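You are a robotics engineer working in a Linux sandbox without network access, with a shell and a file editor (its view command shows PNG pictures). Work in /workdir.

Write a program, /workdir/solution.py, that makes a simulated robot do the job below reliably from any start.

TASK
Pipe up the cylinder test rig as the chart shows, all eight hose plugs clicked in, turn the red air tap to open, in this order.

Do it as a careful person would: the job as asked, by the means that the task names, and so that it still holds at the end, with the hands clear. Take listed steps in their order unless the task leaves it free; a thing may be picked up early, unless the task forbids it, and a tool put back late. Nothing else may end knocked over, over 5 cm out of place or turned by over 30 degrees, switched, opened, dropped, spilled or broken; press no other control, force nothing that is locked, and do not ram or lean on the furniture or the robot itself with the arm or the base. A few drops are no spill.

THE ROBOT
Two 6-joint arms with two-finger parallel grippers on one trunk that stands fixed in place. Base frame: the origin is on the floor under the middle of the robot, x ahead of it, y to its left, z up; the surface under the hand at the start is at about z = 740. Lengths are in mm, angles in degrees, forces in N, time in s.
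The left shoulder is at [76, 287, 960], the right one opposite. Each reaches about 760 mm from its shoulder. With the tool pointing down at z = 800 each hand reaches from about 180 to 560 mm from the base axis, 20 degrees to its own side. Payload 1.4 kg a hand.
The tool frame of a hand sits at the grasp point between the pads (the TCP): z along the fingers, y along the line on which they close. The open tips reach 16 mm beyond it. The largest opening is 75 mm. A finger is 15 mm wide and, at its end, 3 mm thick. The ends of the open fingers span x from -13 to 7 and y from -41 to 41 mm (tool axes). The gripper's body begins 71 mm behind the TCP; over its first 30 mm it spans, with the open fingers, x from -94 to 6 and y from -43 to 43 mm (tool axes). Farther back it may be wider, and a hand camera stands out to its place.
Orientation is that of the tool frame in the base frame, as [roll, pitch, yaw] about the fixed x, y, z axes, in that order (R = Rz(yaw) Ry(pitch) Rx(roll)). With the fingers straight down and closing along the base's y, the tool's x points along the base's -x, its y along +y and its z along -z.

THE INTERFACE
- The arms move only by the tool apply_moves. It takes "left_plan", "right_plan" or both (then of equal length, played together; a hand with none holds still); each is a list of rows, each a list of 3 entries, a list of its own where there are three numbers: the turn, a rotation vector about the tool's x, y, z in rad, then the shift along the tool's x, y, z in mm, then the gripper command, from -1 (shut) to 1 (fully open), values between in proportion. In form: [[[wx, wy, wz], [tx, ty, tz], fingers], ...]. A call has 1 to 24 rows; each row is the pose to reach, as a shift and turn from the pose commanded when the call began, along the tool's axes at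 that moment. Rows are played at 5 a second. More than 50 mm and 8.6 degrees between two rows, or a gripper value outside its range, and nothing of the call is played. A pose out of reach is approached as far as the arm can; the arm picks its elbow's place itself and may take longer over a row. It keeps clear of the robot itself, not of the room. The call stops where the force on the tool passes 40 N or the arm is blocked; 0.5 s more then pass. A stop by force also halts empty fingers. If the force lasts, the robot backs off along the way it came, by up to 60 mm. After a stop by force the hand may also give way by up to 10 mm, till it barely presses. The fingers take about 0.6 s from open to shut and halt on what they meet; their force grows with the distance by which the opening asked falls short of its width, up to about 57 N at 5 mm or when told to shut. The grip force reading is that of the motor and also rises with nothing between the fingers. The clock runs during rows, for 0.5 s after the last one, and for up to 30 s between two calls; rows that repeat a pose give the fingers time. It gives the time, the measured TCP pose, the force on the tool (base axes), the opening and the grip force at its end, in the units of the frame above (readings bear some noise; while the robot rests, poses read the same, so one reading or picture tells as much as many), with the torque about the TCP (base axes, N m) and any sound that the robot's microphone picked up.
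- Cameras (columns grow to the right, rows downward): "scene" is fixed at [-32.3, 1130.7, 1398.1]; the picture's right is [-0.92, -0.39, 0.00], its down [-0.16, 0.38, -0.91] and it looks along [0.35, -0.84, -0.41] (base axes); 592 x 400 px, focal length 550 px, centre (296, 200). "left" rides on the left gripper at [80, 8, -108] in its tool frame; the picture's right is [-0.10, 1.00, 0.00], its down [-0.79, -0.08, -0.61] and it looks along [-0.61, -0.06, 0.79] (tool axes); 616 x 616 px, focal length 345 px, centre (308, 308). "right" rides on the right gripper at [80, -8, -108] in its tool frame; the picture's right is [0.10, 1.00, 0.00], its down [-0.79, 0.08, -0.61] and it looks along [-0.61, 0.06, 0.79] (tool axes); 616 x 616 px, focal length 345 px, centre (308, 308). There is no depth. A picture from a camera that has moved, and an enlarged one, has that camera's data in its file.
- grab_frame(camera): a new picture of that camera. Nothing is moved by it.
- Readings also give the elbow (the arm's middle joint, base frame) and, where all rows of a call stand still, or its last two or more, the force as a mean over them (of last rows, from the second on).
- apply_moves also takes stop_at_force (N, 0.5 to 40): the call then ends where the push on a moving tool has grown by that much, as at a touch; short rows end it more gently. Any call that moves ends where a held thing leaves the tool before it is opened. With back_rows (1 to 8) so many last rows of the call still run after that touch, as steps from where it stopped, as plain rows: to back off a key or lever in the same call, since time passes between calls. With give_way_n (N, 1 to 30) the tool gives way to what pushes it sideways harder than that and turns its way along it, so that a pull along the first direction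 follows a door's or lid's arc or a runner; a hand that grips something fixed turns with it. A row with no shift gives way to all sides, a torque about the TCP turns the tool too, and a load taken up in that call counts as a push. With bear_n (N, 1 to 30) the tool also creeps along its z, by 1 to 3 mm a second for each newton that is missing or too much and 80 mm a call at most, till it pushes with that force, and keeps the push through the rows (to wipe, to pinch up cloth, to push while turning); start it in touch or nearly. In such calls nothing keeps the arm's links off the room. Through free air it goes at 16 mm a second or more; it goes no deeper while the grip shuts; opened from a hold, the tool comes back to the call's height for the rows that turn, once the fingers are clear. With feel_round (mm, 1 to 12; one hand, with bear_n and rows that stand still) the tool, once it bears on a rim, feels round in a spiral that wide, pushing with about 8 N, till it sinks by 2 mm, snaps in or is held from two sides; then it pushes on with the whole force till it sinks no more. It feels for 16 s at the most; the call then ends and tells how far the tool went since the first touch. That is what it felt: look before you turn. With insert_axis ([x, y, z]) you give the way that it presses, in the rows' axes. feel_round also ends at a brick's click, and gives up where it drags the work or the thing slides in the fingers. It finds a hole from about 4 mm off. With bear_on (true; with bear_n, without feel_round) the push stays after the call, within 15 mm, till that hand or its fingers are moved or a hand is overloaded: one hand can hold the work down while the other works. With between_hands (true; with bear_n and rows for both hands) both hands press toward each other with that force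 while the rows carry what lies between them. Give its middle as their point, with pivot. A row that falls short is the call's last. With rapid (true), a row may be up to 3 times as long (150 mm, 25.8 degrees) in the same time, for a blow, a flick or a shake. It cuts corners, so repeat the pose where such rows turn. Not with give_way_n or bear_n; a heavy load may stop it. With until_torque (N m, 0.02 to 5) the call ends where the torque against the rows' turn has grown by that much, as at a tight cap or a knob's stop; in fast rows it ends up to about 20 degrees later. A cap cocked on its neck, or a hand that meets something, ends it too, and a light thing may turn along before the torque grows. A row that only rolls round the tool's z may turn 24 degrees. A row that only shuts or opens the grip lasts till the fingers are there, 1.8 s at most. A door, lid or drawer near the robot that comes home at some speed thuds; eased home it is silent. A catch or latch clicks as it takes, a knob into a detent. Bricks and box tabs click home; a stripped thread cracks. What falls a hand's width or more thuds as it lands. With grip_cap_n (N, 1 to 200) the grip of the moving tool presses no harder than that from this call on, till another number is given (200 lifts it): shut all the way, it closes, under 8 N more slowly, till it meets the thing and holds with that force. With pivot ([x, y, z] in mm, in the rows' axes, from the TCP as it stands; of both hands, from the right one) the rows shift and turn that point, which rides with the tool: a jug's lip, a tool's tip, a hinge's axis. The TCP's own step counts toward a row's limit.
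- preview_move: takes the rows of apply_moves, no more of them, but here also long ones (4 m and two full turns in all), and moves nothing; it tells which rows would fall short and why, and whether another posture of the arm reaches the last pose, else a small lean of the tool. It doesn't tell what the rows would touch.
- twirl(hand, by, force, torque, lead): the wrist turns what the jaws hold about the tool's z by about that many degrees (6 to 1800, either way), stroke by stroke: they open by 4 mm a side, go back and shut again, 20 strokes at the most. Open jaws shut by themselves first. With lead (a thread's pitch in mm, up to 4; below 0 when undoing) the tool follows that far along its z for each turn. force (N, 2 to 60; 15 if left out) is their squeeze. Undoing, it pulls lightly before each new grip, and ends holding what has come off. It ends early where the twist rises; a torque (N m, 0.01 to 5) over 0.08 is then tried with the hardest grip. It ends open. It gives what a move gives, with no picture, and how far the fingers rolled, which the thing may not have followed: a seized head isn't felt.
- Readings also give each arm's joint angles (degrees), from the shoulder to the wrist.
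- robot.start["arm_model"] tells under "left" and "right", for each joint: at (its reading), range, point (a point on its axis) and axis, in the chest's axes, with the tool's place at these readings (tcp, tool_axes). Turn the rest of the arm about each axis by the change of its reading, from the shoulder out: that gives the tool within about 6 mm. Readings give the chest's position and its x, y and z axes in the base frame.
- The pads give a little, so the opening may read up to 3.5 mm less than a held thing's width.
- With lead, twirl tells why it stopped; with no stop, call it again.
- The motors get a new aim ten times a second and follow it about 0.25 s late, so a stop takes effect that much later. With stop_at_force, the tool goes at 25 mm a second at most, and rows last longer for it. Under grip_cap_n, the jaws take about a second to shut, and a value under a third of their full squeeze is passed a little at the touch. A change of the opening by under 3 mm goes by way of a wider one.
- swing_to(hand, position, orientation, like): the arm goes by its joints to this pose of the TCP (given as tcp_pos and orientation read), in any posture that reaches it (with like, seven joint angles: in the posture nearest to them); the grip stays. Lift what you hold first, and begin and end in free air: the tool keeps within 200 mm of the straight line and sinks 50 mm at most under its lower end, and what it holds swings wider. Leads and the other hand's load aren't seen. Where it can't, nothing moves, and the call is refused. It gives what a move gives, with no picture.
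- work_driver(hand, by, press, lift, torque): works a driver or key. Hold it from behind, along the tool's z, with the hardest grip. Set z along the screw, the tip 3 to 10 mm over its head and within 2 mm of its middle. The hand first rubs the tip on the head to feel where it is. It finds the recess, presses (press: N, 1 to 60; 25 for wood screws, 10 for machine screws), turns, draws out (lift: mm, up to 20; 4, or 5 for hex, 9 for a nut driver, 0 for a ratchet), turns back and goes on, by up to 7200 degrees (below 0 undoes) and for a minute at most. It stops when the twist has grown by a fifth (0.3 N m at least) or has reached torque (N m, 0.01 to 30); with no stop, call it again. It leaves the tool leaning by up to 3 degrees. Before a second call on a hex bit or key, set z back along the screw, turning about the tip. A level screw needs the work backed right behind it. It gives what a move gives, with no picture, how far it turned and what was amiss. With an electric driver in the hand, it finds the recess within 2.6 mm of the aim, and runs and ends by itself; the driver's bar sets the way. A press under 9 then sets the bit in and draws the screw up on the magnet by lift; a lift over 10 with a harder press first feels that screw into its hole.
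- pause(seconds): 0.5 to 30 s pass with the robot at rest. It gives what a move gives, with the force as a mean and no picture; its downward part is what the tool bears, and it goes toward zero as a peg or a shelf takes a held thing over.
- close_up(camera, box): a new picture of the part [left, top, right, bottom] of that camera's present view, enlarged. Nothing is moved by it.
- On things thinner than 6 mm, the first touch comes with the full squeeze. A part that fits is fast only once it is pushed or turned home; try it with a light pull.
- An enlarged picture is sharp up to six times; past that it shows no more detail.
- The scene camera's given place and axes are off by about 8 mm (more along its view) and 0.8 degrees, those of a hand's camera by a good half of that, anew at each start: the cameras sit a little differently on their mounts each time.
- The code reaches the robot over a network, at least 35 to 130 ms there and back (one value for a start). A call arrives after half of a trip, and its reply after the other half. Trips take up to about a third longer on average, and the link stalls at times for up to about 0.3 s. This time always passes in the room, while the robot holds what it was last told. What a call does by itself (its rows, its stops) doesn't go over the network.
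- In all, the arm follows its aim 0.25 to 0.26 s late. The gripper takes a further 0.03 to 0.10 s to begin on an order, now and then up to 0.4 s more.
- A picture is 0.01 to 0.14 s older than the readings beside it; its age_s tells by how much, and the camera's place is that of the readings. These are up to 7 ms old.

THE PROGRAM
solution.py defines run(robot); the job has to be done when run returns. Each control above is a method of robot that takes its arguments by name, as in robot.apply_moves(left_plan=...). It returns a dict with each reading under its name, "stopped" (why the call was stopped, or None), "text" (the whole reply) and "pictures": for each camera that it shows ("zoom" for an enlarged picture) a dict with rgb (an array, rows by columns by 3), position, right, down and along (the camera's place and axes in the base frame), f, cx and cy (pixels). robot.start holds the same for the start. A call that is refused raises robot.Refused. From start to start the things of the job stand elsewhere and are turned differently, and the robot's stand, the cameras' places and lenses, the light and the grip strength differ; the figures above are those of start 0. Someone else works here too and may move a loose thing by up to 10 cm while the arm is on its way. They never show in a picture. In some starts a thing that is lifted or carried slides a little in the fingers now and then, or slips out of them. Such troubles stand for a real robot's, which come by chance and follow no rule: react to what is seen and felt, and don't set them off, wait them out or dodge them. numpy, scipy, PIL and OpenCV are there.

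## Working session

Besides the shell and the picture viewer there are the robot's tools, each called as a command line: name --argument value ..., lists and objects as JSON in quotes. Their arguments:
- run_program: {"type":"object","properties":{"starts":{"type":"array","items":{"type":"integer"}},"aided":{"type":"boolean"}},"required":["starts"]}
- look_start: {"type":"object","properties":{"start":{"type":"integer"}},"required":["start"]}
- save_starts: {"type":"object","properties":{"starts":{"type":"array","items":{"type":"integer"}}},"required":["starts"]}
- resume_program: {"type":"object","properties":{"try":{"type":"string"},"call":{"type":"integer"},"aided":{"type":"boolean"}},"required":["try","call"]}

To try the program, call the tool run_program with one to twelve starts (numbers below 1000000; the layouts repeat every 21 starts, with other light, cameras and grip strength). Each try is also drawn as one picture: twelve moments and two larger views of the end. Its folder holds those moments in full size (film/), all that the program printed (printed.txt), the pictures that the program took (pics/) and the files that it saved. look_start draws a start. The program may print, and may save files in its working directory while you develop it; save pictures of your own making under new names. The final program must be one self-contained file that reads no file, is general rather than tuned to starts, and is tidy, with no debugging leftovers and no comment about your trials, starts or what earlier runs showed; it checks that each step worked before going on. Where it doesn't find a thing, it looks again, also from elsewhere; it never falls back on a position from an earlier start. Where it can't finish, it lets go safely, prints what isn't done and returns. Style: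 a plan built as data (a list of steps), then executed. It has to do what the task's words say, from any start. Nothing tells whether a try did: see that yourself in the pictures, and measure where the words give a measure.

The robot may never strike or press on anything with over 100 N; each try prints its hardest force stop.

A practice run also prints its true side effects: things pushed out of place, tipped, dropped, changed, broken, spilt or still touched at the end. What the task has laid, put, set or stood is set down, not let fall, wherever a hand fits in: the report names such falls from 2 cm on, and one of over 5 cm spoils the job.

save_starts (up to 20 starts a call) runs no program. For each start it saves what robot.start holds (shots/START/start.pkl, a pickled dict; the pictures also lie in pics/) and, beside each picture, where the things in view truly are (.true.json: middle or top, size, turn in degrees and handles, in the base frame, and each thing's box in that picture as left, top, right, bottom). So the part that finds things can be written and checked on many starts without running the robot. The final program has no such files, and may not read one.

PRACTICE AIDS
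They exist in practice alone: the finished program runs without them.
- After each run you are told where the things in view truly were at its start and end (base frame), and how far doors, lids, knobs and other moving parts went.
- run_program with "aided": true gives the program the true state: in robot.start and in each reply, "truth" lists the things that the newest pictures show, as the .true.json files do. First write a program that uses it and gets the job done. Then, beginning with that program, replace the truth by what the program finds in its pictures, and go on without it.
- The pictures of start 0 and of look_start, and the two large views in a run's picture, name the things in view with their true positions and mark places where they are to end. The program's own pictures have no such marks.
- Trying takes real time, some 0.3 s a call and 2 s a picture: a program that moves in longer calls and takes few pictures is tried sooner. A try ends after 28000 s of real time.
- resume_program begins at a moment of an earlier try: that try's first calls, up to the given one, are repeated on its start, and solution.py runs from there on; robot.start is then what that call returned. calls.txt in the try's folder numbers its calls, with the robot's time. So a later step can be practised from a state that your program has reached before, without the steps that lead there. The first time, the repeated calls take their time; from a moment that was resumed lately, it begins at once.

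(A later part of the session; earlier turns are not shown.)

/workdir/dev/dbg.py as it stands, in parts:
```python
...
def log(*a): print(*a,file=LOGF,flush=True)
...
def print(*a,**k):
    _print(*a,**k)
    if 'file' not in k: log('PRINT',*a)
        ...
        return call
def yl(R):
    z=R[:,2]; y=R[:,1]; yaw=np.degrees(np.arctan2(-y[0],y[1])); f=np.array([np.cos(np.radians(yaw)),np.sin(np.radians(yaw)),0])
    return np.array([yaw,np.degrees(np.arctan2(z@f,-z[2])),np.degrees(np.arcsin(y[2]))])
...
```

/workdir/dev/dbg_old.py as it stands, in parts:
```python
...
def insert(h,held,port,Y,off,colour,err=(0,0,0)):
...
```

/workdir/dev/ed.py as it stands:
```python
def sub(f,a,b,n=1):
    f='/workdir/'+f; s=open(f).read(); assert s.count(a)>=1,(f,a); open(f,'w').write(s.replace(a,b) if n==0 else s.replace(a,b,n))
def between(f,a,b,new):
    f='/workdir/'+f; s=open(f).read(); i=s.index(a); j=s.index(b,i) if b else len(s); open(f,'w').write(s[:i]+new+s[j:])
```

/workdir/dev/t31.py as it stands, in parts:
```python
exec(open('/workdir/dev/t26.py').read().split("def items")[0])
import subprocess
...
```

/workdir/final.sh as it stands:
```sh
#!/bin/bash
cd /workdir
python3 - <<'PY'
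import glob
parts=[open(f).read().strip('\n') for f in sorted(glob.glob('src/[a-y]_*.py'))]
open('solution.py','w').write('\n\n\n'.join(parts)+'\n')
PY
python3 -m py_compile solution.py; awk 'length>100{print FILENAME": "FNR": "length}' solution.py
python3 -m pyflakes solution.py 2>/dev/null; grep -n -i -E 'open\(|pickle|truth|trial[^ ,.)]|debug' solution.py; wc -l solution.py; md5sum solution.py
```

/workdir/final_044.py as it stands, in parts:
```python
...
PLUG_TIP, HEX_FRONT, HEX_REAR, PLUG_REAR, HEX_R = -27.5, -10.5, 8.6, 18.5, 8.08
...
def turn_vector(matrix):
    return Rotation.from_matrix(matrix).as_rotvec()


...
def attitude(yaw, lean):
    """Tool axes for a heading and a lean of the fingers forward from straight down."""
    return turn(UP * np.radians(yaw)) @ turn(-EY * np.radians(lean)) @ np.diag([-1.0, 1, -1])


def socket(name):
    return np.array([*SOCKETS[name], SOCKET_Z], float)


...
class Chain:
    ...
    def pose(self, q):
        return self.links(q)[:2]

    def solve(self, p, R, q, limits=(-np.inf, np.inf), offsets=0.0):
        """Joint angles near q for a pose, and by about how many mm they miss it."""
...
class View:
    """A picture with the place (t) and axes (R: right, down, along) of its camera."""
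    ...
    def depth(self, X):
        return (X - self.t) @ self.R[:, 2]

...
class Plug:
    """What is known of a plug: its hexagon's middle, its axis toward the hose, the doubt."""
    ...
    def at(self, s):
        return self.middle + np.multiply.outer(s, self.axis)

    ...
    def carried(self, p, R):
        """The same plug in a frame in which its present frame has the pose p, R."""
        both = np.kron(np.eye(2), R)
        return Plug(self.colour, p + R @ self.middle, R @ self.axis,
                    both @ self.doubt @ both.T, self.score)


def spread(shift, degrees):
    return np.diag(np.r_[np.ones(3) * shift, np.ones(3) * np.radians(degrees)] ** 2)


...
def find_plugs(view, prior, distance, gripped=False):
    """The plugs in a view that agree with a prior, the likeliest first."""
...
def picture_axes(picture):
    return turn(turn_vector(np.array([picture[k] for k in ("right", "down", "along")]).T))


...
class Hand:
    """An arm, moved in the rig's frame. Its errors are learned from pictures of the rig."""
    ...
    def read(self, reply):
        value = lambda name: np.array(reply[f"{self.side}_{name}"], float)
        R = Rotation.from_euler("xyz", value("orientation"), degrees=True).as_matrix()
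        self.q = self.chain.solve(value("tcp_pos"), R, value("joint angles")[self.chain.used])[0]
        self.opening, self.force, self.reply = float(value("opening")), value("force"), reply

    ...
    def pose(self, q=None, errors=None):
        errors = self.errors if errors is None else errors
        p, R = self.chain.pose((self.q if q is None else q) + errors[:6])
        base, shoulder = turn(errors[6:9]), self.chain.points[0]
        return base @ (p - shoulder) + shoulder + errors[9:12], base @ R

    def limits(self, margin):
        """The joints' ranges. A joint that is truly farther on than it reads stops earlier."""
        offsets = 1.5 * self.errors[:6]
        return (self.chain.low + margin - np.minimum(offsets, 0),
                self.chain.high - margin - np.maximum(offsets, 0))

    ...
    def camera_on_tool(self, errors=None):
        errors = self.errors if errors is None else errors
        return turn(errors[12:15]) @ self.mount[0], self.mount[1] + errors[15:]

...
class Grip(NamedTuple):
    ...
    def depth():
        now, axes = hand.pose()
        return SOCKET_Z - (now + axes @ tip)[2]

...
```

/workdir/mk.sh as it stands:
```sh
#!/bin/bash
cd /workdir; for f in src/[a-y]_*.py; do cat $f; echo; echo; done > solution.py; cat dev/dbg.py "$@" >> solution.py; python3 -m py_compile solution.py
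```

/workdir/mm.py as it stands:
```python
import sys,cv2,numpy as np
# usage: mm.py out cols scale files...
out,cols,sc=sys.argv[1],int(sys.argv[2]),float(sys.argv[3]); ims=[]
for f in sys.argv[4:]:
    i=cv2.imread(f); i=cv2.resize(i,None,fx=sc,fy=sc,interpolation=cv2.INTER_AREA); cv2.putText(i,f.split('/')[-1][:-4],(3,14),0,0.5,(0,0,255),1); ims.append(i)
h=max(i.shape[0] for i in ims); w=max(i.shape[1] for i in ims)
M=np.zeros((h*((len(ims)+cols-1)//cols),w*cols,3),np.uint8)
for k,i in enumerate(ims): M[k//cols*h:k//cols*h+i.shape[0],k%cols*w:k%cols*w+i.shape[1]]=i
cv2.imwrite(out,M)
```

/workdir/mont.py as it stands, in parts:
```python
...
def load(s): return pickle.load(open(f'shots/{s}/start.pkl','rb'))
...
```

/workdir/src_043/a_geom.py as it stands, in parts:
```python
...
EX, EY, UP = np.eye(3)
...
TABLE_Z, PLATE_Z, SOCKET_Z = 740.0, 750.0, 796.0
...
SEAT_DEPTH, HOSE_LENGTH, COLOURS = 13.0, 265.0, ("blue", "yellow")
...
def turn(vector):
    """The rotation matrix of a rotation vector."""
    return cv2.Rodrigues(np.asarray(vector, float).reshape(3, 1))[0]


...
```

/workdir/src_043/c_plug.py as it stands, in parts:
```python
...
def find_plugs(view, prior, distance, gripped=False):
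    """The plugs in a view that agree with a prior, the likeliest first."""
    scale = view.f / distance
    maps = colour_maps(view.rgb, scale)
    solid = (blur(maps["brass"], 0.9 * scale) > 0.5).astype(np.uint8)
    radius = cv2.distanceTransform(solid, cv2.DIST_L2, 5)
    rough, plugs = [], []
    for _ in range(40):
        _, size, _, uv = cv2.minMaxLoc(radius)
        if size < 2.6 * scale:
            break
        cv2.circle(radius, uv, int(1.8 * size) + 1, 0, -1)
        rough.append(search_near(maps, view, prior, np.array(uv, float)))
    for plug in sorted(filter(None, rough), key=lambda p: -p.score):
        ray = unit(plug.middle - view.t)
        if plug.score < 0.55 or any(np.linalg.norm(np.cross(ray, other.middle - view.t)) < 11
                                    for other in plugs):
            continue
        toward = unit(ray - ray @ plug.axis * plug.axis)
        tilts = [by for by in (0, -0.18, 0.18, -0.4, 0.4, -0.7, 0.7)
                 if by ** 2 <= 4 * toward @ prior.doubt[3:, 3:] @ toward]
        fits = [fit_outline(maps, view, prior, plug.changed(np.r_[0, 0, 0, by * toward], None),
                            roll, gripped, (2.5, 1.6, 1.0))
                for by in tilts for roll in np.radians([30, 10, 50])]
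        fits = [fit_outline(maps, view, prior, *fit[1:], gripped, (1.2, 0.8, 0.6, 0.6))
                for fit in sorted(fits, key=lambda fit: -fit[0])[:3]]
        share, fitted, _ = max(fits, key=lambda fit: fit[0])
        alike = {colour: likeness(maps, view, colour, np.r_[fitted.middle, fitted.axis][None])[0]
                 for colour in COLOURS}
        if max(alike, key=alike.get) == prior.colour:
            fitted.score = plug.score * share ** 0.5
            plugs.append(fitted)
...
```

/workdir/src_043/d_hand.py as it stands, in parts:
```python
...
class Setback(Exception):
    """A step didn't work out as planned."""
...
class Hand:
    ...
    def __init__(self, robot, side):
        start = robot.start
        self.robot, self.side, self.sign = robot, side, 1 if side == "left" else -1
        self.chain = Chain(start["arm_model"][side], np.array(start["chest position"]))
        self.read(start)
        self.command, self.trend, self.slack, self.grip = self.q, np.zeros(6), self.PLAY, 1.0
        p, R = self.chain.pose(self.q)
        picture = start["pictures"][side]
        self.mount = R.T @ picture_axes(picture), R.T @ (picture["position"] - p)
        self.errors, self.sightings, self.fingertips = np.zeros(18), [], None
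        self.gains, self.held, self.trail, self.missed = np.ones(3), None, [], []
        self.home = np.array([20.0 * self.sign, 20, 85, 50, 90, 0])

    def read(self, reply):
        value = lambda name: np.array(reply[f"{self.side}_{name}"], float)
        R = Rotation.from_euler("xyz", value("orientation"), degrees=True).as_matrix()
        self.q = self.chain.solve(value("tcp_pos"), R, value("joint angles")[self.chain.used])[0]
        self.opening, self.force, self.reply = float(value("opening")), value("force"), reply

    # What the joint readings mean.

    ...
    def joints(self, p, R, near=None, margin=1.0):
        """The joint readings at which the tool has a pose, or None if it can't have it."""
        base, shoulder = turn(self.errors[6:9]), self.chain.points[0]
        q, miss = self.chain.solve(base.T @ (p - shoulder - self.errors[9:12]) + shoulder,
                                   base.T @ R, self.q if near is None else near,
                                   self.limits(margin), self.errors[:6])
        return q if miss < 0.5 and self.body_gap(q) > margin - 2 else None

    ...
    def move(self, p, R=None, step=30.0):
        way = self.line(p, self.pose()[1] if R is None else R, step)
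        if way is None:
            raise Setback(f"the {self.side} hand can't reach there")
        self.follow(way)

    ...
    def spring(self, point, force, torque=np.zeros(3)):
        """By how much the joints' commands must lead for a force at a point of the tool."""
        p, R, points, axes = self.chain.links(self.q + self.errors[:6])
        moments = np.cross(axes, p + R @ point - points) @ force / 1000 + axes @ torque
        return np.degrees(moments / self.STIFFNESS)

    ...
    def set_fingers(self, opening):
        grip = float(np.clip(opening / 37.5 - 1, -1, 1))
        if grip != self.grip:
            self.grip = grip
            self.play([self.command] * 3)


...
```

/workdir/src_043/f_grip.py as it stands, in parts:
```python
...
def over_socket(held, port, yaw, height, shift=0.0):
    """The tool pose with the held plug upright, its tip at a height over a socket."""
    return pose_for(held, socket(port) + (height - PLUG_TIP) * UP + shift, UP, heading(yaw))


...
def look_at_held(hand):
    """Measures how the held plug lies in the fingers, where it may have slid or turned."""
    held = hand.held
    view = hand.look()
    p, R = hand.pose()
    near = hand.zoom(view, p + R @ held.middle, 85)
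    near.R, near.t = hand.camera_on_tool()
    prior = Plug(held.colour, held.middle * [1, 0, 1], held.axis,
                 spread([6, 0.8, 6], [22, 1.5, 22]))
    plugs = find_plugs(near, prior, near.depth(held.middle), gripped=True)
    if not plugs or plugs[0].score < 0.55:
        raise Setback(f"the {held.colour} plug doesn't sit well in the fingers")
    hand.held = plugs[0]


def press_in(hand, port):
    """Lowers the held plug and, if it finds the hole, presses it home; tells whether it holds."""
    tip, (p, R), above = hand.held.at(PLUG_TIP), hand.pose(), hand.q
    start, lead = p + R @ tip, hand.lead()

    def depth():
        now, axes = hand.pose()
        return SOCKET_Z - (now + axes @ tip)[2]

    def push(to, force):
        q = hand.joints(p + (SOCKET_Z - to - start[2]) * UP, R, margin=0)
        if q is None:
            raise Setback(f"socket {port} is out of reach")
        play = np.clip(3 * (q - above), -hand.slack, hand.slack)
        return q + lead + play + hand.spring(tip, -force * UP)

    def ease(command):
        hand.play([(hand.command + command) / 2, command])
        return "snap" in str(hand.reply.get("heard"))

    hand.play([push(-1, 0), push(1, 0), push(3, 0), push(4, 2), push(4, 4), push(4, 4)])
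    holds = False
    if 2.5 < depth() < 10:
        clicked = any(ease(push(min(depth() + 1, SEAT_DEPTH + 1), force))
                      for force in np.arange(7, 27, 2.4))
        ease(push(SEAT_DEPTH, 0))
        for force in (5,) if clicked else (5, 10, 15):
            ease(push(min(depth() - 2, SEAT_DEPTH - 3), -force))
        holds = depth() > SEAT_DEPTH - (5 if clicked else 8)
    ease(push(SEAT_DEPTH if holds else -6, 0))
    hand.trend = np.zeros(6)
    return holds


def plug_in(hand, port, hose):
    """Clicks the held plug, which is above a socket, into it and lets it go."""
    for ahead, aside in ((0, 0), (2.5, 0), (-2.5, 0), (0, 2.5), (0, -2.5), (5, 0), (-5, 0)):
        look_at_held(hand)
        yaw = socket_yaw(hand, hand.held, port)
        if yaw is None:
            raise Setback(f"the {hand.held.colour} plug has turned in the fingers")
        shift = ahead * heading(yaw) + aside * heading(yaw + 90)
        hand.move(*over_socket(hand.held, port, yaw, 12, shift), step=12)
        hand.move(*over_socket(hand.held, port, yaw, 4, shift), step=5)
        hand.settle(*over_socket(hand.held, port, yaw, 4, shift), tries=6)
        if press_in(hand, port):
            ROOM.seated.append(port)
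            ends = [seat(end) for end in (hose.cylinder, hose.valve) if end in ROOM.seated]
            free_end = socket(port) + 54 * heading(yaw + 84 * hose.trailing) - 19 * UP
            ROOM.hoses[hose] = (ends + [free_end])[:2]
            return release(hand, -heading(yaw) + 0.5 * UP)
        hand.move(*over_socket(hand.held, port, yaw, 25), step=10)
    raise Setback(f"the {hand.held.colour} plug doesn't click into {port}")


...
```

```bash
cd /workdir && grep -E 'press|STOP' runs/046_start91/log.txt | cut -c1-250; cat > solution.py <<'EOF'
import numpy as np
from scipy.spatial.transform import Rotation
def run(robot):
    def show(tag,r):
        print(tag,r.get('time_s'),r['right_tcp_pos'],r['right_orientation'],'F',r['right_force'],'T',r['right_wrist_torque'],'op',r['right_opening'],r['right_finger_force'],r.get('stopped'),r.get('heard'),r['right_joint angles'])
    def look(tag):
        r=robot.grab_frame(camera='right')
        print(tag,[(t['centre'],t['tilt'],t['yaw']) for t in r['truth'] if 'blue hose plug' in t['name']])
        robot.close_up(camera='right',box=[228,170,388,330])
    show('start',robot.start); print(robot.start['text'][:900])
    show('pause',robot.pause(seconds=.5)); look('pushed')
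    R=Rotation.from_euler('xyz',robot.start['right_orientation'],degrees=True).as_matrix()
    up=R.T@np.array([0,0,1.])
    for k in range(12):
        r=robot.apply_moves(right_plan=[[[0,0,0],(up*2.5).tolist(),-1],[[0,0,0],(up*5).tolist(),-1]]); show(f'up{k}',r)
        if k%3==2: look(f'up{k}')
EOF
```

```text
  press A True [ 0.7 -0.5  4.3] (-1,1,-6.2|5) (-1,2,-9.6|9) (-1,2,-11.5|11) (-2,4,-17.1|12) (-1,-0,-13.8|2) (-0,-1,-12.3|-9) (-1,-0,-13.4|1)
  press 2 True [ 0.1 -0.3  4.4] (-0,0,-4.2|6) (-1,0,-8.4|8) (-1,0,-9.8|11) (-1,3,-12.2|10) (-2,3,-16.5|14) (0,0,-12.9|-0) (1,0,-12.0|-7) (0,-0,-12.9|1)
  press B True [0.6 0.1 4.1] (-0,1,-5.3|4) (-2,2,-8.8|8) (-2,1,-10.1|11) (-2,1,-13.6|10) (-2,2,-16.0|16) (1,3,-12.8|1) (2,1,-11.7|-6) (1,1,-12.4|1)
  press 1 True [0.4 0.1 4.2] (0,1,-4.6|6) (1,3,-8.3|7) (-0,2,-10.6|10) (-2,2,-16.2|11) (-0,-1,-12.7|1) (1,-1,-11.4|-7) (-0,-1,-12.8|1)
  press D True [0.  0.7 3.4] (-0,1,-4.6|4) (-0,-0,-8.6|6) (-0,-0,-10.4|10) (-2,-1,-12.9|13) (-3,-1,-17.5|12) (1,1,-12.7|-4) (2,1,-11.2|-10) (1,0,-12.8|-0)
  press 3 True [0.8 0.4 4.1] (0,-1,-5.4|5) (0,-2,-8.5|8) (-1,-1,-10.3|10) (-1,-2,-13.1|14) (-3,-2,-17.3|16) (0,-0,-12.0|2) (1,0,-10.5|-2) (-1,1,-12.2|3)
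  press C True [-0.1 -0.2  3.9] (-1,-2,-5.3|5) (-1,-2,-8.9|7) (-1,-2,-11.1|11) (-1,-3,-15.4|9) (-1,-0,-12.7|1) (-1,0,-11.8|-11) (-1,-0,-12.6|-2)
  press 4 True [0.4 0.7 3.9] (-0,-1,-5.4|4) (0,-2,-8.6|8) (0,-2,-10.4|11) (0,-3,-11.7|13) (-1,-2,-16.3|15) (-0,1,-11.9|2) (0,1,-10.3|-5) (-0,0,-12.1|1)
```

resume_program --try "045_start91" --call 387 --aided true

```text
start 91: the program ran to its end; ended at 556 s after 23 calls; force stops 0; side effects: tr plug is still touched; tr blue hose is still touched; picture: runs/047_start91/film.png
truly, at the start (base frame, mm): yellow air hose middle [461.0, 260.0, 745.0]; yellow hose plug middle [370.0, 290.0, 748.0], turned 89.0 degrees; yellow hose plug middle [369.0, 234.0, 748.0], turned 89.0 degrees; blue air hose middle [346.0, 225.0, 744.0]; blue hose plug middle [251.0, 225.0, 748.0], turned 106.0 degrees; blue hose plug middle [265.0, 174.0, 748.0], turned 106.0 degrees; yellow air hose middle [389.0, -242.0, 744.0]; yellow hose plug middle [298.0, -215.0, 748.0], turned 90.0 degrees; yellow hose plug middle [298.0, -269.0, 748.0], turned 90.0 degrees; blue air hose middle [423.0, -395.0, 744.0]; blue hose plug middle [328.0, -384.0, 748.0], turned 100.0 degrees; blue hose plug middle [338.0, -437.0, 748.0], turned 100.0 degrees; red air tap middle [466.0, -155.0, 796.0], turned to 0.0 degrees (shut 0.0, open -90.0); blue t-shirt middle [218.0, 553.0, 766.0], its own corners (two of the hem, then the upper outer ends) [[329.0, 500.0, 742.0], [208.0, 477.0, 742.0], [311.0, 623.0, 751.0], [305.0, 425.0, 741.0]], the middle of its top edge [117.0, 519.0, 743.0], 17% lying open; valve bonnet middle [344.0, -520.0, 767.0], turned 85.0 degrees; valve bonnet middle [281.0, -522.0, 767.0], turned 90.0 degrees
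truly, at the end (base frame, mm): yellow air hose middle [439.0, 24.0, 895.0]; yellow hose plug middle [469.0, 70.0, 806.0], turned 28.0 degrees; yellow hose plug middle [394.0, -15.0, 806.0], turned 128.0 degrees; blue air hose middle [438.0, 48.0, 894.0]; blue hose plug middle [394.0, 75.0, 806.0], turned 27.0 degrees; blue hose plug middle [469.0, 20.0, 806.0], turned 88.0 degrees; yellow air hose middle [395.0, -42.0, 892.0]; yellow hose plug middle [319.0, -65.0, 806.0], turned 148.0 degrees; yellow hose plug middle [469.0, -30.0, 806.0], turned 162.0 degrees; blue air hose middle [322.0, -178.0, 870.0]; blue hose plug middle [253.0, -180.0, 797.0], turned 153.0 degrees; blue hose plug middle [359.0, -164.0, 771.0], turned 160.0 degrees; red air tap middle [466.0, -155.0, 796.0], turned to 0.0 degrees (shut 0.0, open -90.0); blue t-shirt middle [218.0, 553.0, 766.0], its own corners (two of the hem, then the upper outer ends) [[329.0, 500.0, 742.0], [208.0, 477.0, 742.0], [311.0, 623.0, 751.0], [305.0, 425.0, 741.0]], the middle of its top edge [117.0, 519.0, 743.0], 17% lying open; valve bonnet middle [281.0, -522.0, 767.0], turned 90.0 degrees; valve bonnet middle [344.0, -520.0, 767.0], turned 85.0 degrees
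truly, parts that move: red air tap turns from 0 (shut) to -90 (open) degrees: 0 at the start, 0 to 0 on the way, 0 at the end
77.0, 54.6, -113.4] F [-0.3, -1.3, 17.7] T [0.37, -0.16, 0.06] op 12.9 55.0 None None [8.9, 4.7, 0.0, 157.4, -16.1, 44.3, -44.5]
up1 545.4 [310.1, -162.2, 817.4] [177.6, 53.8, -112.9] F [1.7, 1.7, 13.0] T [0.39, -0.21, 0.03] op 12.9 54.9 None None [9.4, 3.9, 0.0, 156.7, -14.4, 45.3, -44.6]
up2 546.4 [311.1, -162.7, 818.1] [177.9, 52.8, -112.9] F [4.1, 2.3, 9.8] T [0.51, -0.24, 0.03] op 12.9 55.0 None None [9.8, 3.4, 0.0, 156.1, -13.0, 46.4, -44.6]
up2 [([394.0, 75.0, 806.0], 1, 27.0), ([469.0, 20.0, 806.0], 1, 88.0), ([320.0, -152.0, 810.0], 10, 159.0), ([375.0, -145.0, 773.0], 9, 169.0)]
up3 547.6 [311.9, -163.0, 819.1] [178.6, 51.8, -112.5] F [7.3, 5.7, 4.9] T [0.49, -0.26, 0.04] op 12.9 55.0 None None [10.4, 2.7, 0.0, 155.5, -11.6, 47.7, -44.6]
up4 548.6 [312.1, -164.2, 820.2] [179.2, 50.7, -112.3] F [8.1, 7.4, 2.5] T [0.44, -0.31, -0.02] op 12.9 55.2 None None [10.9, 1.8, 0.0, 155.1, -10.0, 49.1, -44.6]
up5 549.6 [311.0, -165.9, 821.2] [179.2, 49.6, -112.5] F [7.9, 7.8, -0.4] T [0.36, -0.3, 0.04] op 12.9 55.4 None None [11.2, 1.1, 0.0, 154.7, -8.2, 50.2, -44.6]
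up5 [([394.0, 75.0, 806.0], 1, 27.0), ([469.0, 20.0, 806.0], 1, 88.0), ([319.0, -154.0, 811.0], 3, 159.0), ([373.0, -150.0, 773.0], 11, 162.0)]
up6 550.8 [310.5, -167.7, 821.8] [178.7, 48.4, -113.2] F [9.3, 8.0, -2.5] T [0.34, -0.35, 0.0] op 12.9 55.2 None None [11.3, 0.6, 0.0, 154.0, -6.1, 51.1, -44.6]
up7 551.8 [310.2, -168.8, 822.4] [178.7, 47.4, -113.5] F [10.2, 9.2, -6.5] T [0.23, -0.32, 0.04] op 12.9 54.6 None None [11.7, 0.2, 0.0, 153.5, -4.6, 52.0, -44.6]
up8 552.7 [309.4, -169.9, 823.2] [178.7, 46.4, -113.8] F [11.3, 9.5, -7.9] T [0.18, -0.32, -0.05] op 12.9 55.3 None None [11.9, -0.3, 0.0, 153.1, -3.2, 53.0, -44.5]
up8 [([394.0, 75.0, 806.0], 1, 27.0), ([469.0, 20.0, 806.0], 1, 88.0), ([318.0, -157.0, 811.0], 7, 158.0), ([373.0, -150.0, 773.0], 11, 162.0)]
up9 553.9 [308.8, -170.7, 824.4] [178.7, 45.5, -114.0] F [11.4, 10.7, -12.0] T [0.12, -0.3, -0.02] op 12.9 55.1 None None [12.3, -0.8, 0.0, 152.7, -1.8, 54.0, -44.3]
up10 554.9 [282.4, -180.5, 823.1] [171.2, 40.7, -120.9] F [0.6, -0.2, 1.8] T [0.09, -0.09, 0.05] op 12.9 55.2 None None [11.8, -3.5, 0.0, 152.5, 7.5, 54.8, -42.9]
up11 555.9 [250.2, -189.1, 811.9] [164.4, 34.2, -126.2] F [-1.0, -0.5, -2.2] T [0.05, -0.06, 0.02] op 12.9 55.6 None None [11.9, -3.1, 0.0, 153.4, 14.1, 55.8, -41.9]
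up11 [([394.0, 75.0, 806.0], 1, 27.0), ([469.0, 20.0, 806.0], 1, 88.0), ([253.0, -180.0, 797.0], 12, 153.0), ([359.0, -164.0, 771.0], 24, 160.0)]
```

```bash
cd /workdir; cp final_044.py solution.py; cut -c1-330 runs/047_start91/printed.txt | head -24; python3 mm.py view/a.png 5 0.6 $(ls runs/047_start91/pics/*.png | sort -t/ -k4 -n | grep -v 000_ | tail -10)
```

```text
start 542.1 [308.3, -162.8, 814.3] [177.0, 54.9, -113.5] F [-2.0, -2.6, 24.2] T [0.23, -0.14, 0.08] op 12.9 54.7 None None [8.7, 5.0, 0.0, 157.7, -16.9, 44.0, -44.5]
time_s: 542.1
left_tcp_pos: [281.1, 379.5, 1021.8]
left_orientation: [-179.8, 0.4, -179.6]
left_force: [-0.1, -0.6, -0.3]
left_wrist_torque: [-0.01, -0.04, 0.0]
left_opening: 27.7
left_finger_force: 0.1
left_joint angles: [-17.0, 1.4, 0.0, 93.5, 84.8, 89.7, -16.6]
left_elbow: [84.9, 308.0, 1224.1]
right_tcp_pos: [308.3, -162.8, 814.3]
right_orientation: [177.0, 54.9, -113.5]
right_force: [-2.0, -2.6, 24.2]
right_wrist_torque: [0.23, -0.14, 0.08]
right_opening: 12.9
right_finger_force: 54.7
right_joint angles: [8.7, 5.0, 0.0, 157.7, -16.9, 44.0, -44.5]
right_elbow: [102.2, -294.0, 1223.1]
right joints allow a turn about the tool's z of: [0.0, -40.0]
chest position: [-0.3, -0.1, 959.9]
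chest axes: [[1.0, 0.0, 0.0003], [0.0, 1.0, -0.0001], [-0.0003, 0.0001, 1.0]]
stops so far: 1
pause 543.2 [308.3, -162.8, 814.3] [177.0, 54.9, -113.5] F [-1.3, -2.3, 23.7] T [0.28, -0.03, 0.06] op 12.9 55.3 None None [8.7, 5.0, 0.0, 157.7, -16.9, 44.0, -44.5]
pushed [([394.0, 75.0, 806.0], 1, 27.0), ([469.0, 20.0, 806.0], 1, 88.0), ([320.0, -152.0, 810.0], 8, 159.0), ([375.0, -145.0, 773.0], 10, 169.0)]
```

View /workdir/view/a.png

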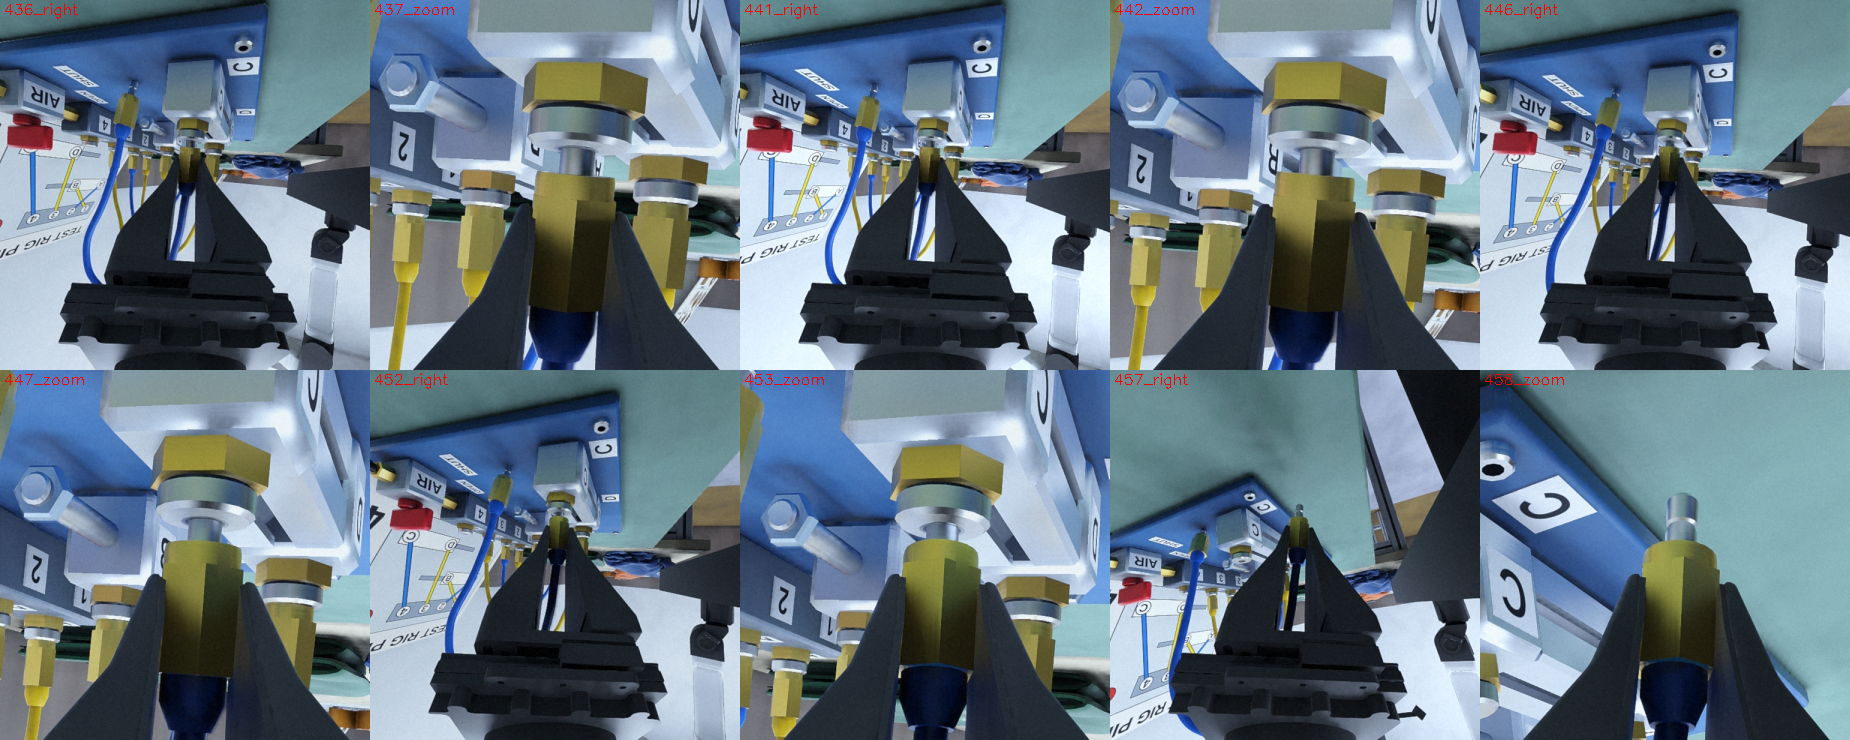

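```bash
cd /workdir && cat > /tmp/t2.py <<'EOF'
import pickle,sys,numpy as np,glob,json
from PIL import Image
exec(open('/workdir/final_044.py').read())
np.set_printoptions(precision=1,suppress=True)
class R_: pass
S=pickle.load(open('/workdir/shots/0/start.pkl','rb'))
SN=pickle.load(open('/workdir/runs/046_start91/snap.pkl','rb'))
st,seated,hoses,off,start=SN[max(SN)]
r=R_(); r.start={**S,**start}; h=Hand(r,'right'); h.__dict__.update(st['right'])
for f in ['045_start91/pics/406_zoom','045_start91/pics/410_zoom','045_start91/pics/416_zoom','047_start91/pics/437_zoom','047_start91/pics/442_zoom','047_start91/pics/447_zoom','047_start91/pics/453_zoom','047_start91/pics/458_zoom']:
    pic=json.load(open(f'runs/{f}.json')); pic['rgb']=np.array(Image.open(f'runs/{f}.png').convert('RGB'))
    Rc=picture_axes(pic); Rt=Rc@h.mount[0].T; pt=np.array(pic['position'])-Rt@h.mount[1]
    q=h.chain.solve(pt,Rt,np.array([8.7,5,157.7,-16.9,44,-44.5]))[0]; p,R=h.pose(q)
    v=View(pic,*h.camera_on_tool()); v.rgb=v.rgb*h.gains.astype(np.float32)
    s=np.radians(63); prior=Plug('blue',[-2,0,11.5],-np.array([np.sin(s),0,np.cos(s)]),spread([6,.8,6],[22,1.5,22]))
    pl=find_plugs(v,prior,v.depth(prior.middle),gripped=True)[0]
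    w=pl.carried(p,R)
    print(f,'q',q,'held',pl.middle,'a%.1f b%.1f s%.2f'%(np.degrees(np.arctan2(-pl.axis[0],-pl.axis[2])),np.degrees(np.arcsin(pl.axis[1])),pl.score),'tip',w.at(PLUG_TIP)-socket('C'),'lean',np.degrees(w.axis[:2]),'tool',np.degrees(turn_vector(R@attitude(70,0).T)))
print(h.chain.low,h.chain.high,h.errors[:6],h.limits(0))
EOF
python3 /tmp/t2.py; grep -A22 'STEP blue hose into C' runs/046_start91/log.txt | cut -c1-260
```

```text
045_start91/pics/406_zoom q [-10.   45.5  89.5  70.   98.2 -16.4] held [-1.4  0.2 11. ] a63.0 b0.1 s0.91 tip [ -13.6 -235.6   13.1] lean [56.4  9.8] tool [-18.2  21.6 -59.1]
045_start91/pics/410_zoom q [ -8.3 -10.2 142.7  24.8  29.  -63.2] held [-1.4  0.1 11. ] a63.4 b-0.0 s0.89 tip [  9.6 -45.9  85.8] lean [0.9 0.4] tool [ 59.1 -21.1  -0.8]
045_start91/pics/416_zoom q [  1.2   6.8 153.3 -16.7  33.1 -47.5] held [3.8 0.  7.8] a55.7 b-0.3 s0.61 tip [23.7 -9.6  6.8] lean [-2.  -7.3] tool [ 59.5 -21.4  -0.4]
047_start91/pics/437_zoom q [  8.9   4.9 157.5 -17.1  44.  -44. ] held [-1.7  0.2 11.2] a62.7 b-0.1 s0.83 tip [ -7.   -1.4 -16. ] lean [4.1 7.3] tool [ 51.3 -17.9  -1.2]
047_start91/pics/442_zoom q [ 10.1   3.4 155.8 -13.2  46.4 -44.1] held [-1.9  0.2 11.6] a61.9 b0.2 s0.82 tip [ -4.1  -2.  -12.7] lean [3.9 8.8] tool [ 49.2 -17.6  -1.1]
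047_start91/pics/447_zoom q [ 11.4   1.2 154.4  -8.4  50.1 -44.1] held [-2.2  0.1 11.9] a53.4 b0.5 s0.79 tip [ -2.3  -3.1 -10.5] lean [1.2 4.4] tool [ 45.7 -17.4  -1.3]
047_start91/pics/453_zoom q [ 12.1  -0.3 152.8  -3.3  53.  -44.1] held [-3.   0.1 12.8] a37.7 b0.3 s0.77 tip [-2.  -1.3 -8.8] lean [-2.9 -7.4] tool [ 42.8 -16.2  -2.3]
047_start91/pics/458_zoom q [ 12.1  -3.  153.2  13.9  55.7 -41.5] held [-3.3  0.1 13.2] a33.0 b0.5 s0.83 tip [-69.  -21.7 -21.8] lean [ 9.8 -6.6] tool [ 36.4  -2.6 -10.1]
[-148.  -88.    2.  -88.    2. -118.] [173. 118. 175.  88. 178. 118.] [ 0.1  0.1  0.4  0.6  0.7 -1. ] (array([-148. ,  -88. ,    2. ,  -88. ,    2. , -116.6]), array([172.9, 117.9, 174.3,  87.1, 177. , 118. ]))
STEP blue hose into C right #339 t484
  travel #340 t489 [-171.2 -161.4  999.2][ 2. -6. -0.] F[ 1. -1. -2.] op26.9 cpu0.1
  travel #344 t498 [-168.3 -160.5  998. ][ 1. 22. -1.] F[2. 1. 1.] op74.9 cpu0.2
 survey #346 open True covered False False ['[-140.  -229.6  748.1] az10 t88 s0.82 d[ 1.  -0.6  0.1] Ty100t90', '[-130.9 -282.5  748.1] az10 t89 s0.74 d[ 0.1 -0.5  0.1] Ty100t90'] other []
  travel #348 t508 [-114.7 -225.1  798. ][ 10. -25.  -0.] F[-3.  0.  1.] op26.8 cpu0.1
   loose #351 ['[-141.2 -231.   750.3] az10 t90 s0.90 d[-0.2 -2.   2.3] Ty100t90']
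 took #355 t515 [-134.2 -231.   788.5][ 10. -27.   0.] F[-1. -0. -2.] op12.9 [-2.7  0.  11.4] a62.8 b-0.0
   heldfit ['[-3.4  0.2 11.7] a62.7 b0.1 s0.89']
  held #359 t518 [-133.6 -231.3  818.8][ 10. -27.   0.] F[-0.  1. -3.] op12.9 [-3.4  0.2 11.7] a62.7 b0.1 | [-140.4 -232.1  806.9] az10 t90 s0.89 d[-0.4 -1.1  1.9] Ty100t90
  travel #360 t524 [-147.5  -57.4  911.2][70. 62.  0.] F[ 2. -2.  0.] op12.9 cpu0.2
   heldfit ['[-3.4  0.3 11.6] a63.1 b-0.1 s0.86']
  held #363 t525 [-147.5  -57.5  911. ][70. 62.  0.] F[ 2. -1. -1.] op12.9 [-3.4  0.3 11.6] a63.1 b-0.1 | [-143.7  -46.4  904.1] az52 t1 s0.86 d[0.3 0.6 0.1] Ty159t2
   heldfit ['[-3.2  0.2 11.4] a63.9 b0.1 s0.77']
  held #368 t530 [-131.8  -19.7  836.9][70. 63. -0.] F[-0. -1.  2.] op12.9 [-3.2  0.2 11.4] a63.9 b0.1 | [-128.1   -8.8  830.1] az76 t1 s0.77 d[-1.1  0.2 -0.9] Ty160t1
   # 374 apply_moves   {'heard': 'snap'}
  press C True [-0.1 -0.2  3.9] (-1,-2,-5.3|5) (-1,-2,-8.9|7) (-1,-2,-11.1|11) (-1,-3,-15.4|9) (-1,-0,-12.7|1) (-1,0,-11.8|-11) (-1,-0,-12.6|-2)
 released #380 t544 [-176.1  -70.7  843.5][70. 64.  0.] F[ 1.  2. -2.] op26.9
STEP blue hose into 4 right #380 t544
  travel #381 t547 [-172.6  -79.3  874.4][45. 36. -0.] F[ 1. -2. -3.] op26.9 cpu0.3
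   loose #384 ['[-103.9  -10.2  771.6] az-28 t13 s0.74 d[ 0.1  0.8 -1.4] Ty161t13']
  travel #385 t552 [-110.7  -95.   849.3][90. 40.  0.] F[-2.  1. -1.] op26.9 cpu0.2
   loose #388 ['[-104.8  -11.1  772. ] az-28 t13 s0.79 d[-0.8 -0.1 -1. ] Ty161t13']
  travel #389 t556 [-124.7  -59.   803.6][60. 63. 13.] F[ 1. -0.  0.] op26.9 cpu0.3
```

```bash
cd /workdir && cat > /tmp/t3.py <<'EOF'
import re,glob,numpy as np
rows=[]
for f in sorted(glob.glob('/workdir/runs/03[1-9]*/log.txt')+glob.glob('/workdir/runs/04*/log.txt')):
    prev=None
    for l in open(f):
        m=re.match(r' took .* op[\d.]+ \[(.*?)\] a(-?[\d.]+)',l)
        if m: prev=float(m[2])
        m=re.match(r'  held #(\d+) .* op[\d.]+ \[(.*?)\] a(-?[\d.]+) b\S+ \| .* t(\d+) s([\d.]+) d\[(.*?)\] Ty\S+t(\d+)',l)
        if m:
            d=np.array(m[6].split(),float); rows.append((f.split('/')[-2],int(m[1]),float(m[3]),prev,float(m[5]),np.linalg.norm(d),int(m[4]),int(m[7]))); prev=float(m[3])
s=np.array([r[4] for r in rows]); print(len(rows),np.percentile(s,[0,1,5,10,25,50]))
for r in rows:
    if r[4]<0.7 or abs(r[6]-r[7])>4 or (r[3] and abs(r[2]-r[3])>5): print(r[0],r[1],'a',r[2],'prev',r[3],'s',r[4],'d%.1f'%r[5],'tilt',r[6],'true',r[7])
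# presses in unaided runs: number of calls after the six-row push
import collections
for d in sorted(glob.glob('/workdir/runs/04[45]*')):
    c=[l.split() for l in open(d+'/calls.txt') if l[0].isdigit()]
    runs=[];n=0
    for x in c:
        if x[3]=='apply_moves': n+=1
        else:
            if n>=11: runs.append(n)
            n=0
    print(d[-11:],runs)
EOF
python3 /tmp/t3.py
```

```text
343 [0.61   0.6942 0.73   0.75   0.8    0.84  ]
031_start14 70 a 57.0 prev 62.8 s 0.81 d1.3 tilt 7 true 7
031_start9 29 a 105.7 prev 62.8 s 0.61 d1.0 tilt 43 true 43
033_start9 30 a 98.4 prev 61.5 s 0.65 d1.1 tilt 38 true 38
036_start33 186 a 63.4 prev 57.7 s 0.83 d1.4 tilt 6 true 7
038_start49 211 a 57.0 prev 62.7 s 0.84 d1.3 tilt 5 true 5
043_start70 291 a 64.2 prev 64.0 s 0.69 d1.1 tilt 0 true 0
043_start72 273 a 64.2 prev 64.5 s 0.67 d0.9 tilt 1 true 0
043_start80 292 a 68.5 prev 63.3 s 0.88 d3.4 tilt 94 true 94
044_start20 [13, 14, 18, 18, 11, 20, 16, 12, 20, 15, 15, 12, 21, 11]
044_start66 [16, 16, 17, 16, 13, 16, 19, 12, 17, 15, 13, 15, 15, 11, 18, 13]
044_start67 [14, 16, 12, 17, 14, 13, 17, 17, 17]
044_start71 [13, 16, 12, 11, 21, 15, 18, 11, 18, 14, 11, 16]
044_start73 [14, 15, 16, 20, 15, 14, 11, 16, 16, 11, 19]
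044_start75 [19, 16, 14, 15, 11, 16, 19, 15, 12, 20, 14, 21, 12, 12]
044_start78 [13, 15, 16, 14, 11, 15, 19, 15, 12, 15, 17, 15, 12, 17, 12]
044_start79 [17, 19, 17, 18, 11, 15, 15, 15, 11, 19, 14, 11, 16, 12, 13]
044_start81 [16, 14, 11, 19, 18, 20, 11, 18, 15, 16, 11, 14, 13, 11, 20, 11]
044_start82 [16, 17, 17, 12, 19, 15, 17, 11, 16, 14, 14]
45_start101 [14, 15, 14, 15, 15, 13, 14, 15, 16, 18, 18, 11, 20, 14, 12, 15, 11, 11]
045_start84 [13, 18, 15, 15, 15, 12, 16, 17, 13, 12, 15]
045_start85 [15, 13, 21, 19, 19, 14, 15, 11, 16, 13, 18]
045_start86 [13, 18, 16, 11, 18, 15, 13, 16, 12, 14, 15, 11]
045_start89 [16, 16, 19, 12, 20, 14, 11, 16, 15, 11, 17, 11]
045_start90 [13, 16, 14, 13, 14, 15, 15, 13, 18, 15, 13, 11, 21, 13]
045_start91 [15, 15, 16, 15, 16, 19, 15, 11, 15, 26, 15]
045_start93 [19, 15, 15, 17, 16, 15, 12, 21, 15, 15, 12]
045_start95 [13, 16, 17, 11, 18, 19, 11, 19, 13, 11, 20]
045_start97 [13, 16, 11, 14, 11, 16, 15, 12, 16, 14, 12, 16, 12]
045_start98 [13, 17, 19, 19, 12, 14, 14, 11, 19, 18, 14, 11, 16, 11]
```

```bash
cd /workdir && cat > /tmp/e2.py <<'EOF'
import sys; sys.path.insert(0,'/workdir/dev')
from ed import *
between('src/f_grip.py','    prior = Plug(held.colour, held.middle * [1, 0, 1], held.axis,\n                 spread([6, 0.8, 6]','def press_in','''    plugs = []
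    for shift, degrees in ((6, 22), (1.2, 3)):
        prior = Plug(held.colour, held.middle * [1, 0, 1], held.axis,
                     spread([shift, 0.8, shift], [degrees, 1.5, degrees]))
        if all(plug.score < 0.75 for plug in plugs):
            plugs += find_plugs(near, prior, near.depth(held.middle), gripped=True)
    if all(plug.score < 0.55 for plug in plugs):
        raise Setback(f"the {held.colour} plug doesn't sit well in the fingers")
    hand.held = max(plugs, key=lambda plug: plug.score)


def tip_depth(hand):
    """How far the held plug's tip is below the sockets' rims."""
    p, R = hand.pose()
    return SOCKET_Z - (p + R @ hand.held.at(PLUG_TIP))[2]


''')
between('src/f_grip.py','def press_in','def plug_in','''def press_in(hand, port):
    """Lowers the held plug and, if it finds the hole, presses it home.

    Tells whether it has clicked and then holds against a light pull.
    """
    tip, (p, R), above = hand.held.at(PLUG_TIP), hand.pose(), hand.q
    begin, lead, clicks = tip_depth(hand), hand.lead(), hand.clicks

    def push(depth, force):
        q = hand.joints(p + (begin - depth) * UP, R, margin=0)
        if q is None:
            raise Setback(f"socket {port} is out of reach")
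        play = np.clip(3 * (q - above), -hand.slack, hand.slack)
        return q + lead + play + hand.spring(tip, -force * UP)

    def ease(depth, force):
        command = push(depth, force)
        hand.play([(hand.command + command) / 2, command])

    hand.play([push(-1, 0), push(1, 0), push(3, 0), push(4, 2), push(4, 4), push(4, 4)])
    in_hole = tip_depth(hand) > 2.5
    for force in np.arange(7, 27, 2.4):
        if in_hole and hand.clicks == clicks:
            ease(min(tip_depth(hand) + 1, SEAT_DEPTH + 1), force)
    if in_hole:
        ease(SEAT_DEPTH, 0)
        ease(min(tip_depth(hand) - 2, SEAT_DEPTH - 3), -5)
    holds = hand.clicks > clicks and tip_depth(hand) > SEAT_DEPTH - 5
    ease(SEAT_DEPTH if holds else tip_depth(hand) if in_hole else -6, 0)
    hand.trend = np.zeros(6)
    return holds


''')
sub('src/f_grip.py','''        hand.move(*over_socket(hand.held, port, yaw, 25), step=10)
    raise Setback(f"the {hand.held.colour} plug doesn't click into {port}")''','''        # A plug that is cocked in the hole only comes free once it is upright.
        look_at_held(hand)
        for height in (-tip_depth(hand), 25):
            hand.move(*over_socket(hand.held, port, yaw, height), step=8)
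    raise Setback(f"the {hand.held.colour} plug doesn't click into {port}")''')
sub('src/d_hand.py','''        self.read(start)
        self.command''','''        self.clicks = 0
        self.read(start)
        self.command''')
sub('src/d_hand.py','''value("force"), reply
''','''value("force"), reply
        self.clicks += "snap" in str(reply.get("heard"))
''')
EOF
python3 /tmp/e2.py && ./final.sh && grep -n "self.force\|hand.force" solution.py; cat > /tmp/t4.py <<'EOF'
import pickle,sys,numpy as np,glob,json,time
from PIL import Image
exec(open('/workdir/solution.py').read())
np.set_printoptions(precision=1,suppress=True)
class R_: pass
S=pickle.load(open('/workdir/shots/0/start.pkl','rb'))
SN=pickle.load(open('/workdir/runs/046_start91/snap.pkl','rb'))
st,seated,hoses,off,start=SN[max(SN)]
r=R_(); r.start={**S,**start}; h=Hand(r,'right'); h.__dict__.update(st['right'])
for f in ['045_start91/pics/406_zoom','045_start91/pics/410_zoom','045_start91/pics/416_zoom','047_start91/pics/437_zoom','047_start91/pics/442_zoom','047_start91/pics/447_zoom','047_start91/pics/453_zoom','047_start91/pics/458_zoom']:
    pic=json.load(open(f'runs/{f}.json')); pic['rgb']=np.array(Image.open(f'runs/{f}.png').convert('RGB'))
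    v=View(pic,*h.camera_on_tool()); v.rgb=v.rgb*h.gains.astype(np.float32)
    h.look=lambda:None; h.zoom=lambda *a:v
    out=[]
    for m,a in (([-1.4,0,11],63.4),([-2,0,11.5],62),([3.8,0,7.8],55.7)):
        s=np.radians(a); h.held=Plug('blue',m,-np.array([np.sin(s),0,np.cos(s)]),None)
        try: look_at_held(h)
        except Setback: out.append('setback'); continue
        pl=h.held; out.append(f'{pl.middle} a%.1f s%.2f'%(np.degrees(np.arctan2(-pl.axis[0],-pl.axis[2])),pl.score))
    print(f,out)
EOF
python3 /tmp/t4.py
```

```text
1285:def lies_open(plugs):
1467:        return (plug is wanted and room > 15, room) if lies_open(mine.plugs) else plug.axis[2]
1470:        light = lies_open(mine.plugs) and not mine.covered and count < 2
1550:        if (lies_open(mine.plugs) and not covered or shifts > 5) and take(hand, plug, choices):
1752 solution.py
5573f3ebd31c81db4704941a31b57a42  solution.py
638:        self.opening, self.force, self.reply = float(value("opening")), value("force"), reply
045_start91/pics/406_zoom ['[-1.4  0.2 11. ] a63.0 s0.91', '[-1.4  0.2 11. ] a63.0 s0.91', '[-1.4  0.2 11. ] a63.0 s0.90']
045_start91/pics/410_zoom ['[-1.4  0.1 11. ] a63.4 s0.89', '[-1.4  0.1 11. ] a63.4 s0.89', '[-1.4  0.1 11. ] a63.4 s0.89']
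045_start91/pics/416_zoom ['[-1.5  0.2 11.1] a62.9 s0.78', '[-1.5  0.2 11.1] a63.3 s0.79', '[-1.5  0.2 11.1] a62.8 s0.80']
047_start91/pics/437_zoom ['[-1.6  0.2 11.2] a63.1 s0.82', '[-1.6  0.2 11.2] a62.7 s0.83', '[-1.5  0.2 11.1] a62.7 s0.82']
047_start91/pics/442_zoom ['[-1.9  0.2 11.6] a61.9 s0.82', '[-1.9  0.2 11.6] a61.9 s0.82', '[-1.9  0.2 11.6] a61.9 s0.82']
047_start91/pics/447_zoom ['[-2.2  0.1 11.9] a53.5 s0.79', '[-2.3  0.1 12. ] a52.8 s0.80', '[-2.2  0.1 11.9] a53.4 s0.80']
047_start91/pics/453_zoom ['[-2.9  0.1 12.5] a37.3 s0.77', '[-3.   0.1 12.7] a41.1 s0.77', '[-3.   0.1 12.7] a41.1 s0.77']
047_start91/pics/458_zoom ['[-3.3  0.1 13.2] a33.0 s0.83', '[-3.3  0.1 13.2] a33.0 s0.83', '[-3.2  0.1 13.1] a32.8 s0.82']
```

```bash
cd /workdir && cat > /tmp/e3.py <<'EOF'
import sys; sys.path.insert(0,'/workdir/dev')
from ed import *
sub('src/d_hand.py','self.opening, self.force, self.reply = float(value("opening")), value("force"), reply','self.opening, self.reply = float(value("opening")), reply')
sub('dev/dbg.py','def yl(R):',"Hand.force=property(lambda h:np.array(h.reply[h.side+'_force']))\ndef yl(R):")
EOF
python3 /tmp/e3.py; cat > dev/x4.py <<'EOF'
CASES={(519,-55):('tilt',[8]*8),(469,-155):('tilt',[-8]*8),(569,-205):('tilt',[10,-10,-6,6,11,6,10,-11]),
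       (519,-155):('drop','AD'),(469,-55):('drop','BC'),(569,-105):('drop','C')}
def case(h): return CASES[tuple(int(round(v)) for v in h.robot.off[:2])]
ARM={}; DONE=set()
_pi=plug_in
def plug_in(h,port,hose):
    if case(h)[0]=='tilt' and port not in DONE: DONE.add(port); ARM['tilt']=case(h)[1]['A2B1D3C4'.index(port)]
    return _pi(h,port,hose)
_lah=look_at_held
def look_at_held(h):
    if h.robot.n>820: raise RuntimeError('too long')
    _lah(h)
    if 'tilt' in ARM:
        by=ARM.pop('tilt'); pl=h.held; ax=turn(EY*np.radians(by))@pl.axis
        h.held=Plug(pl.colour,pl.at(PLUG_TIP)-PLUG_TIP*ax,ax,pl.doubt,pl.score); log('  INJECT tilt',by)
_wd=way_down
def way_down(h,hose):
    r=_wd(h,hose)
    if case(h)[0]=='drop' and hose.cylinder in case(h)[1] and hose.cylinder not in DONE and np.linalg.norm(h.pose()[0]-r[0][0])<15:
        DONE.add(hose.cylinder); h.move(*r[1]); h.set_fingers(30); h.robot.pause(seconds=1); h.set_fingers(0); log('  INJECT drop',at(h))
    return r
_look=Hand.look
def look(h):
    if h.robot.n>820: raise RuntimeError('too long')
    return _look(h)
Hand.look=look
EOF
./mk.sh dev/x4.py
```

```text
(no output)
```

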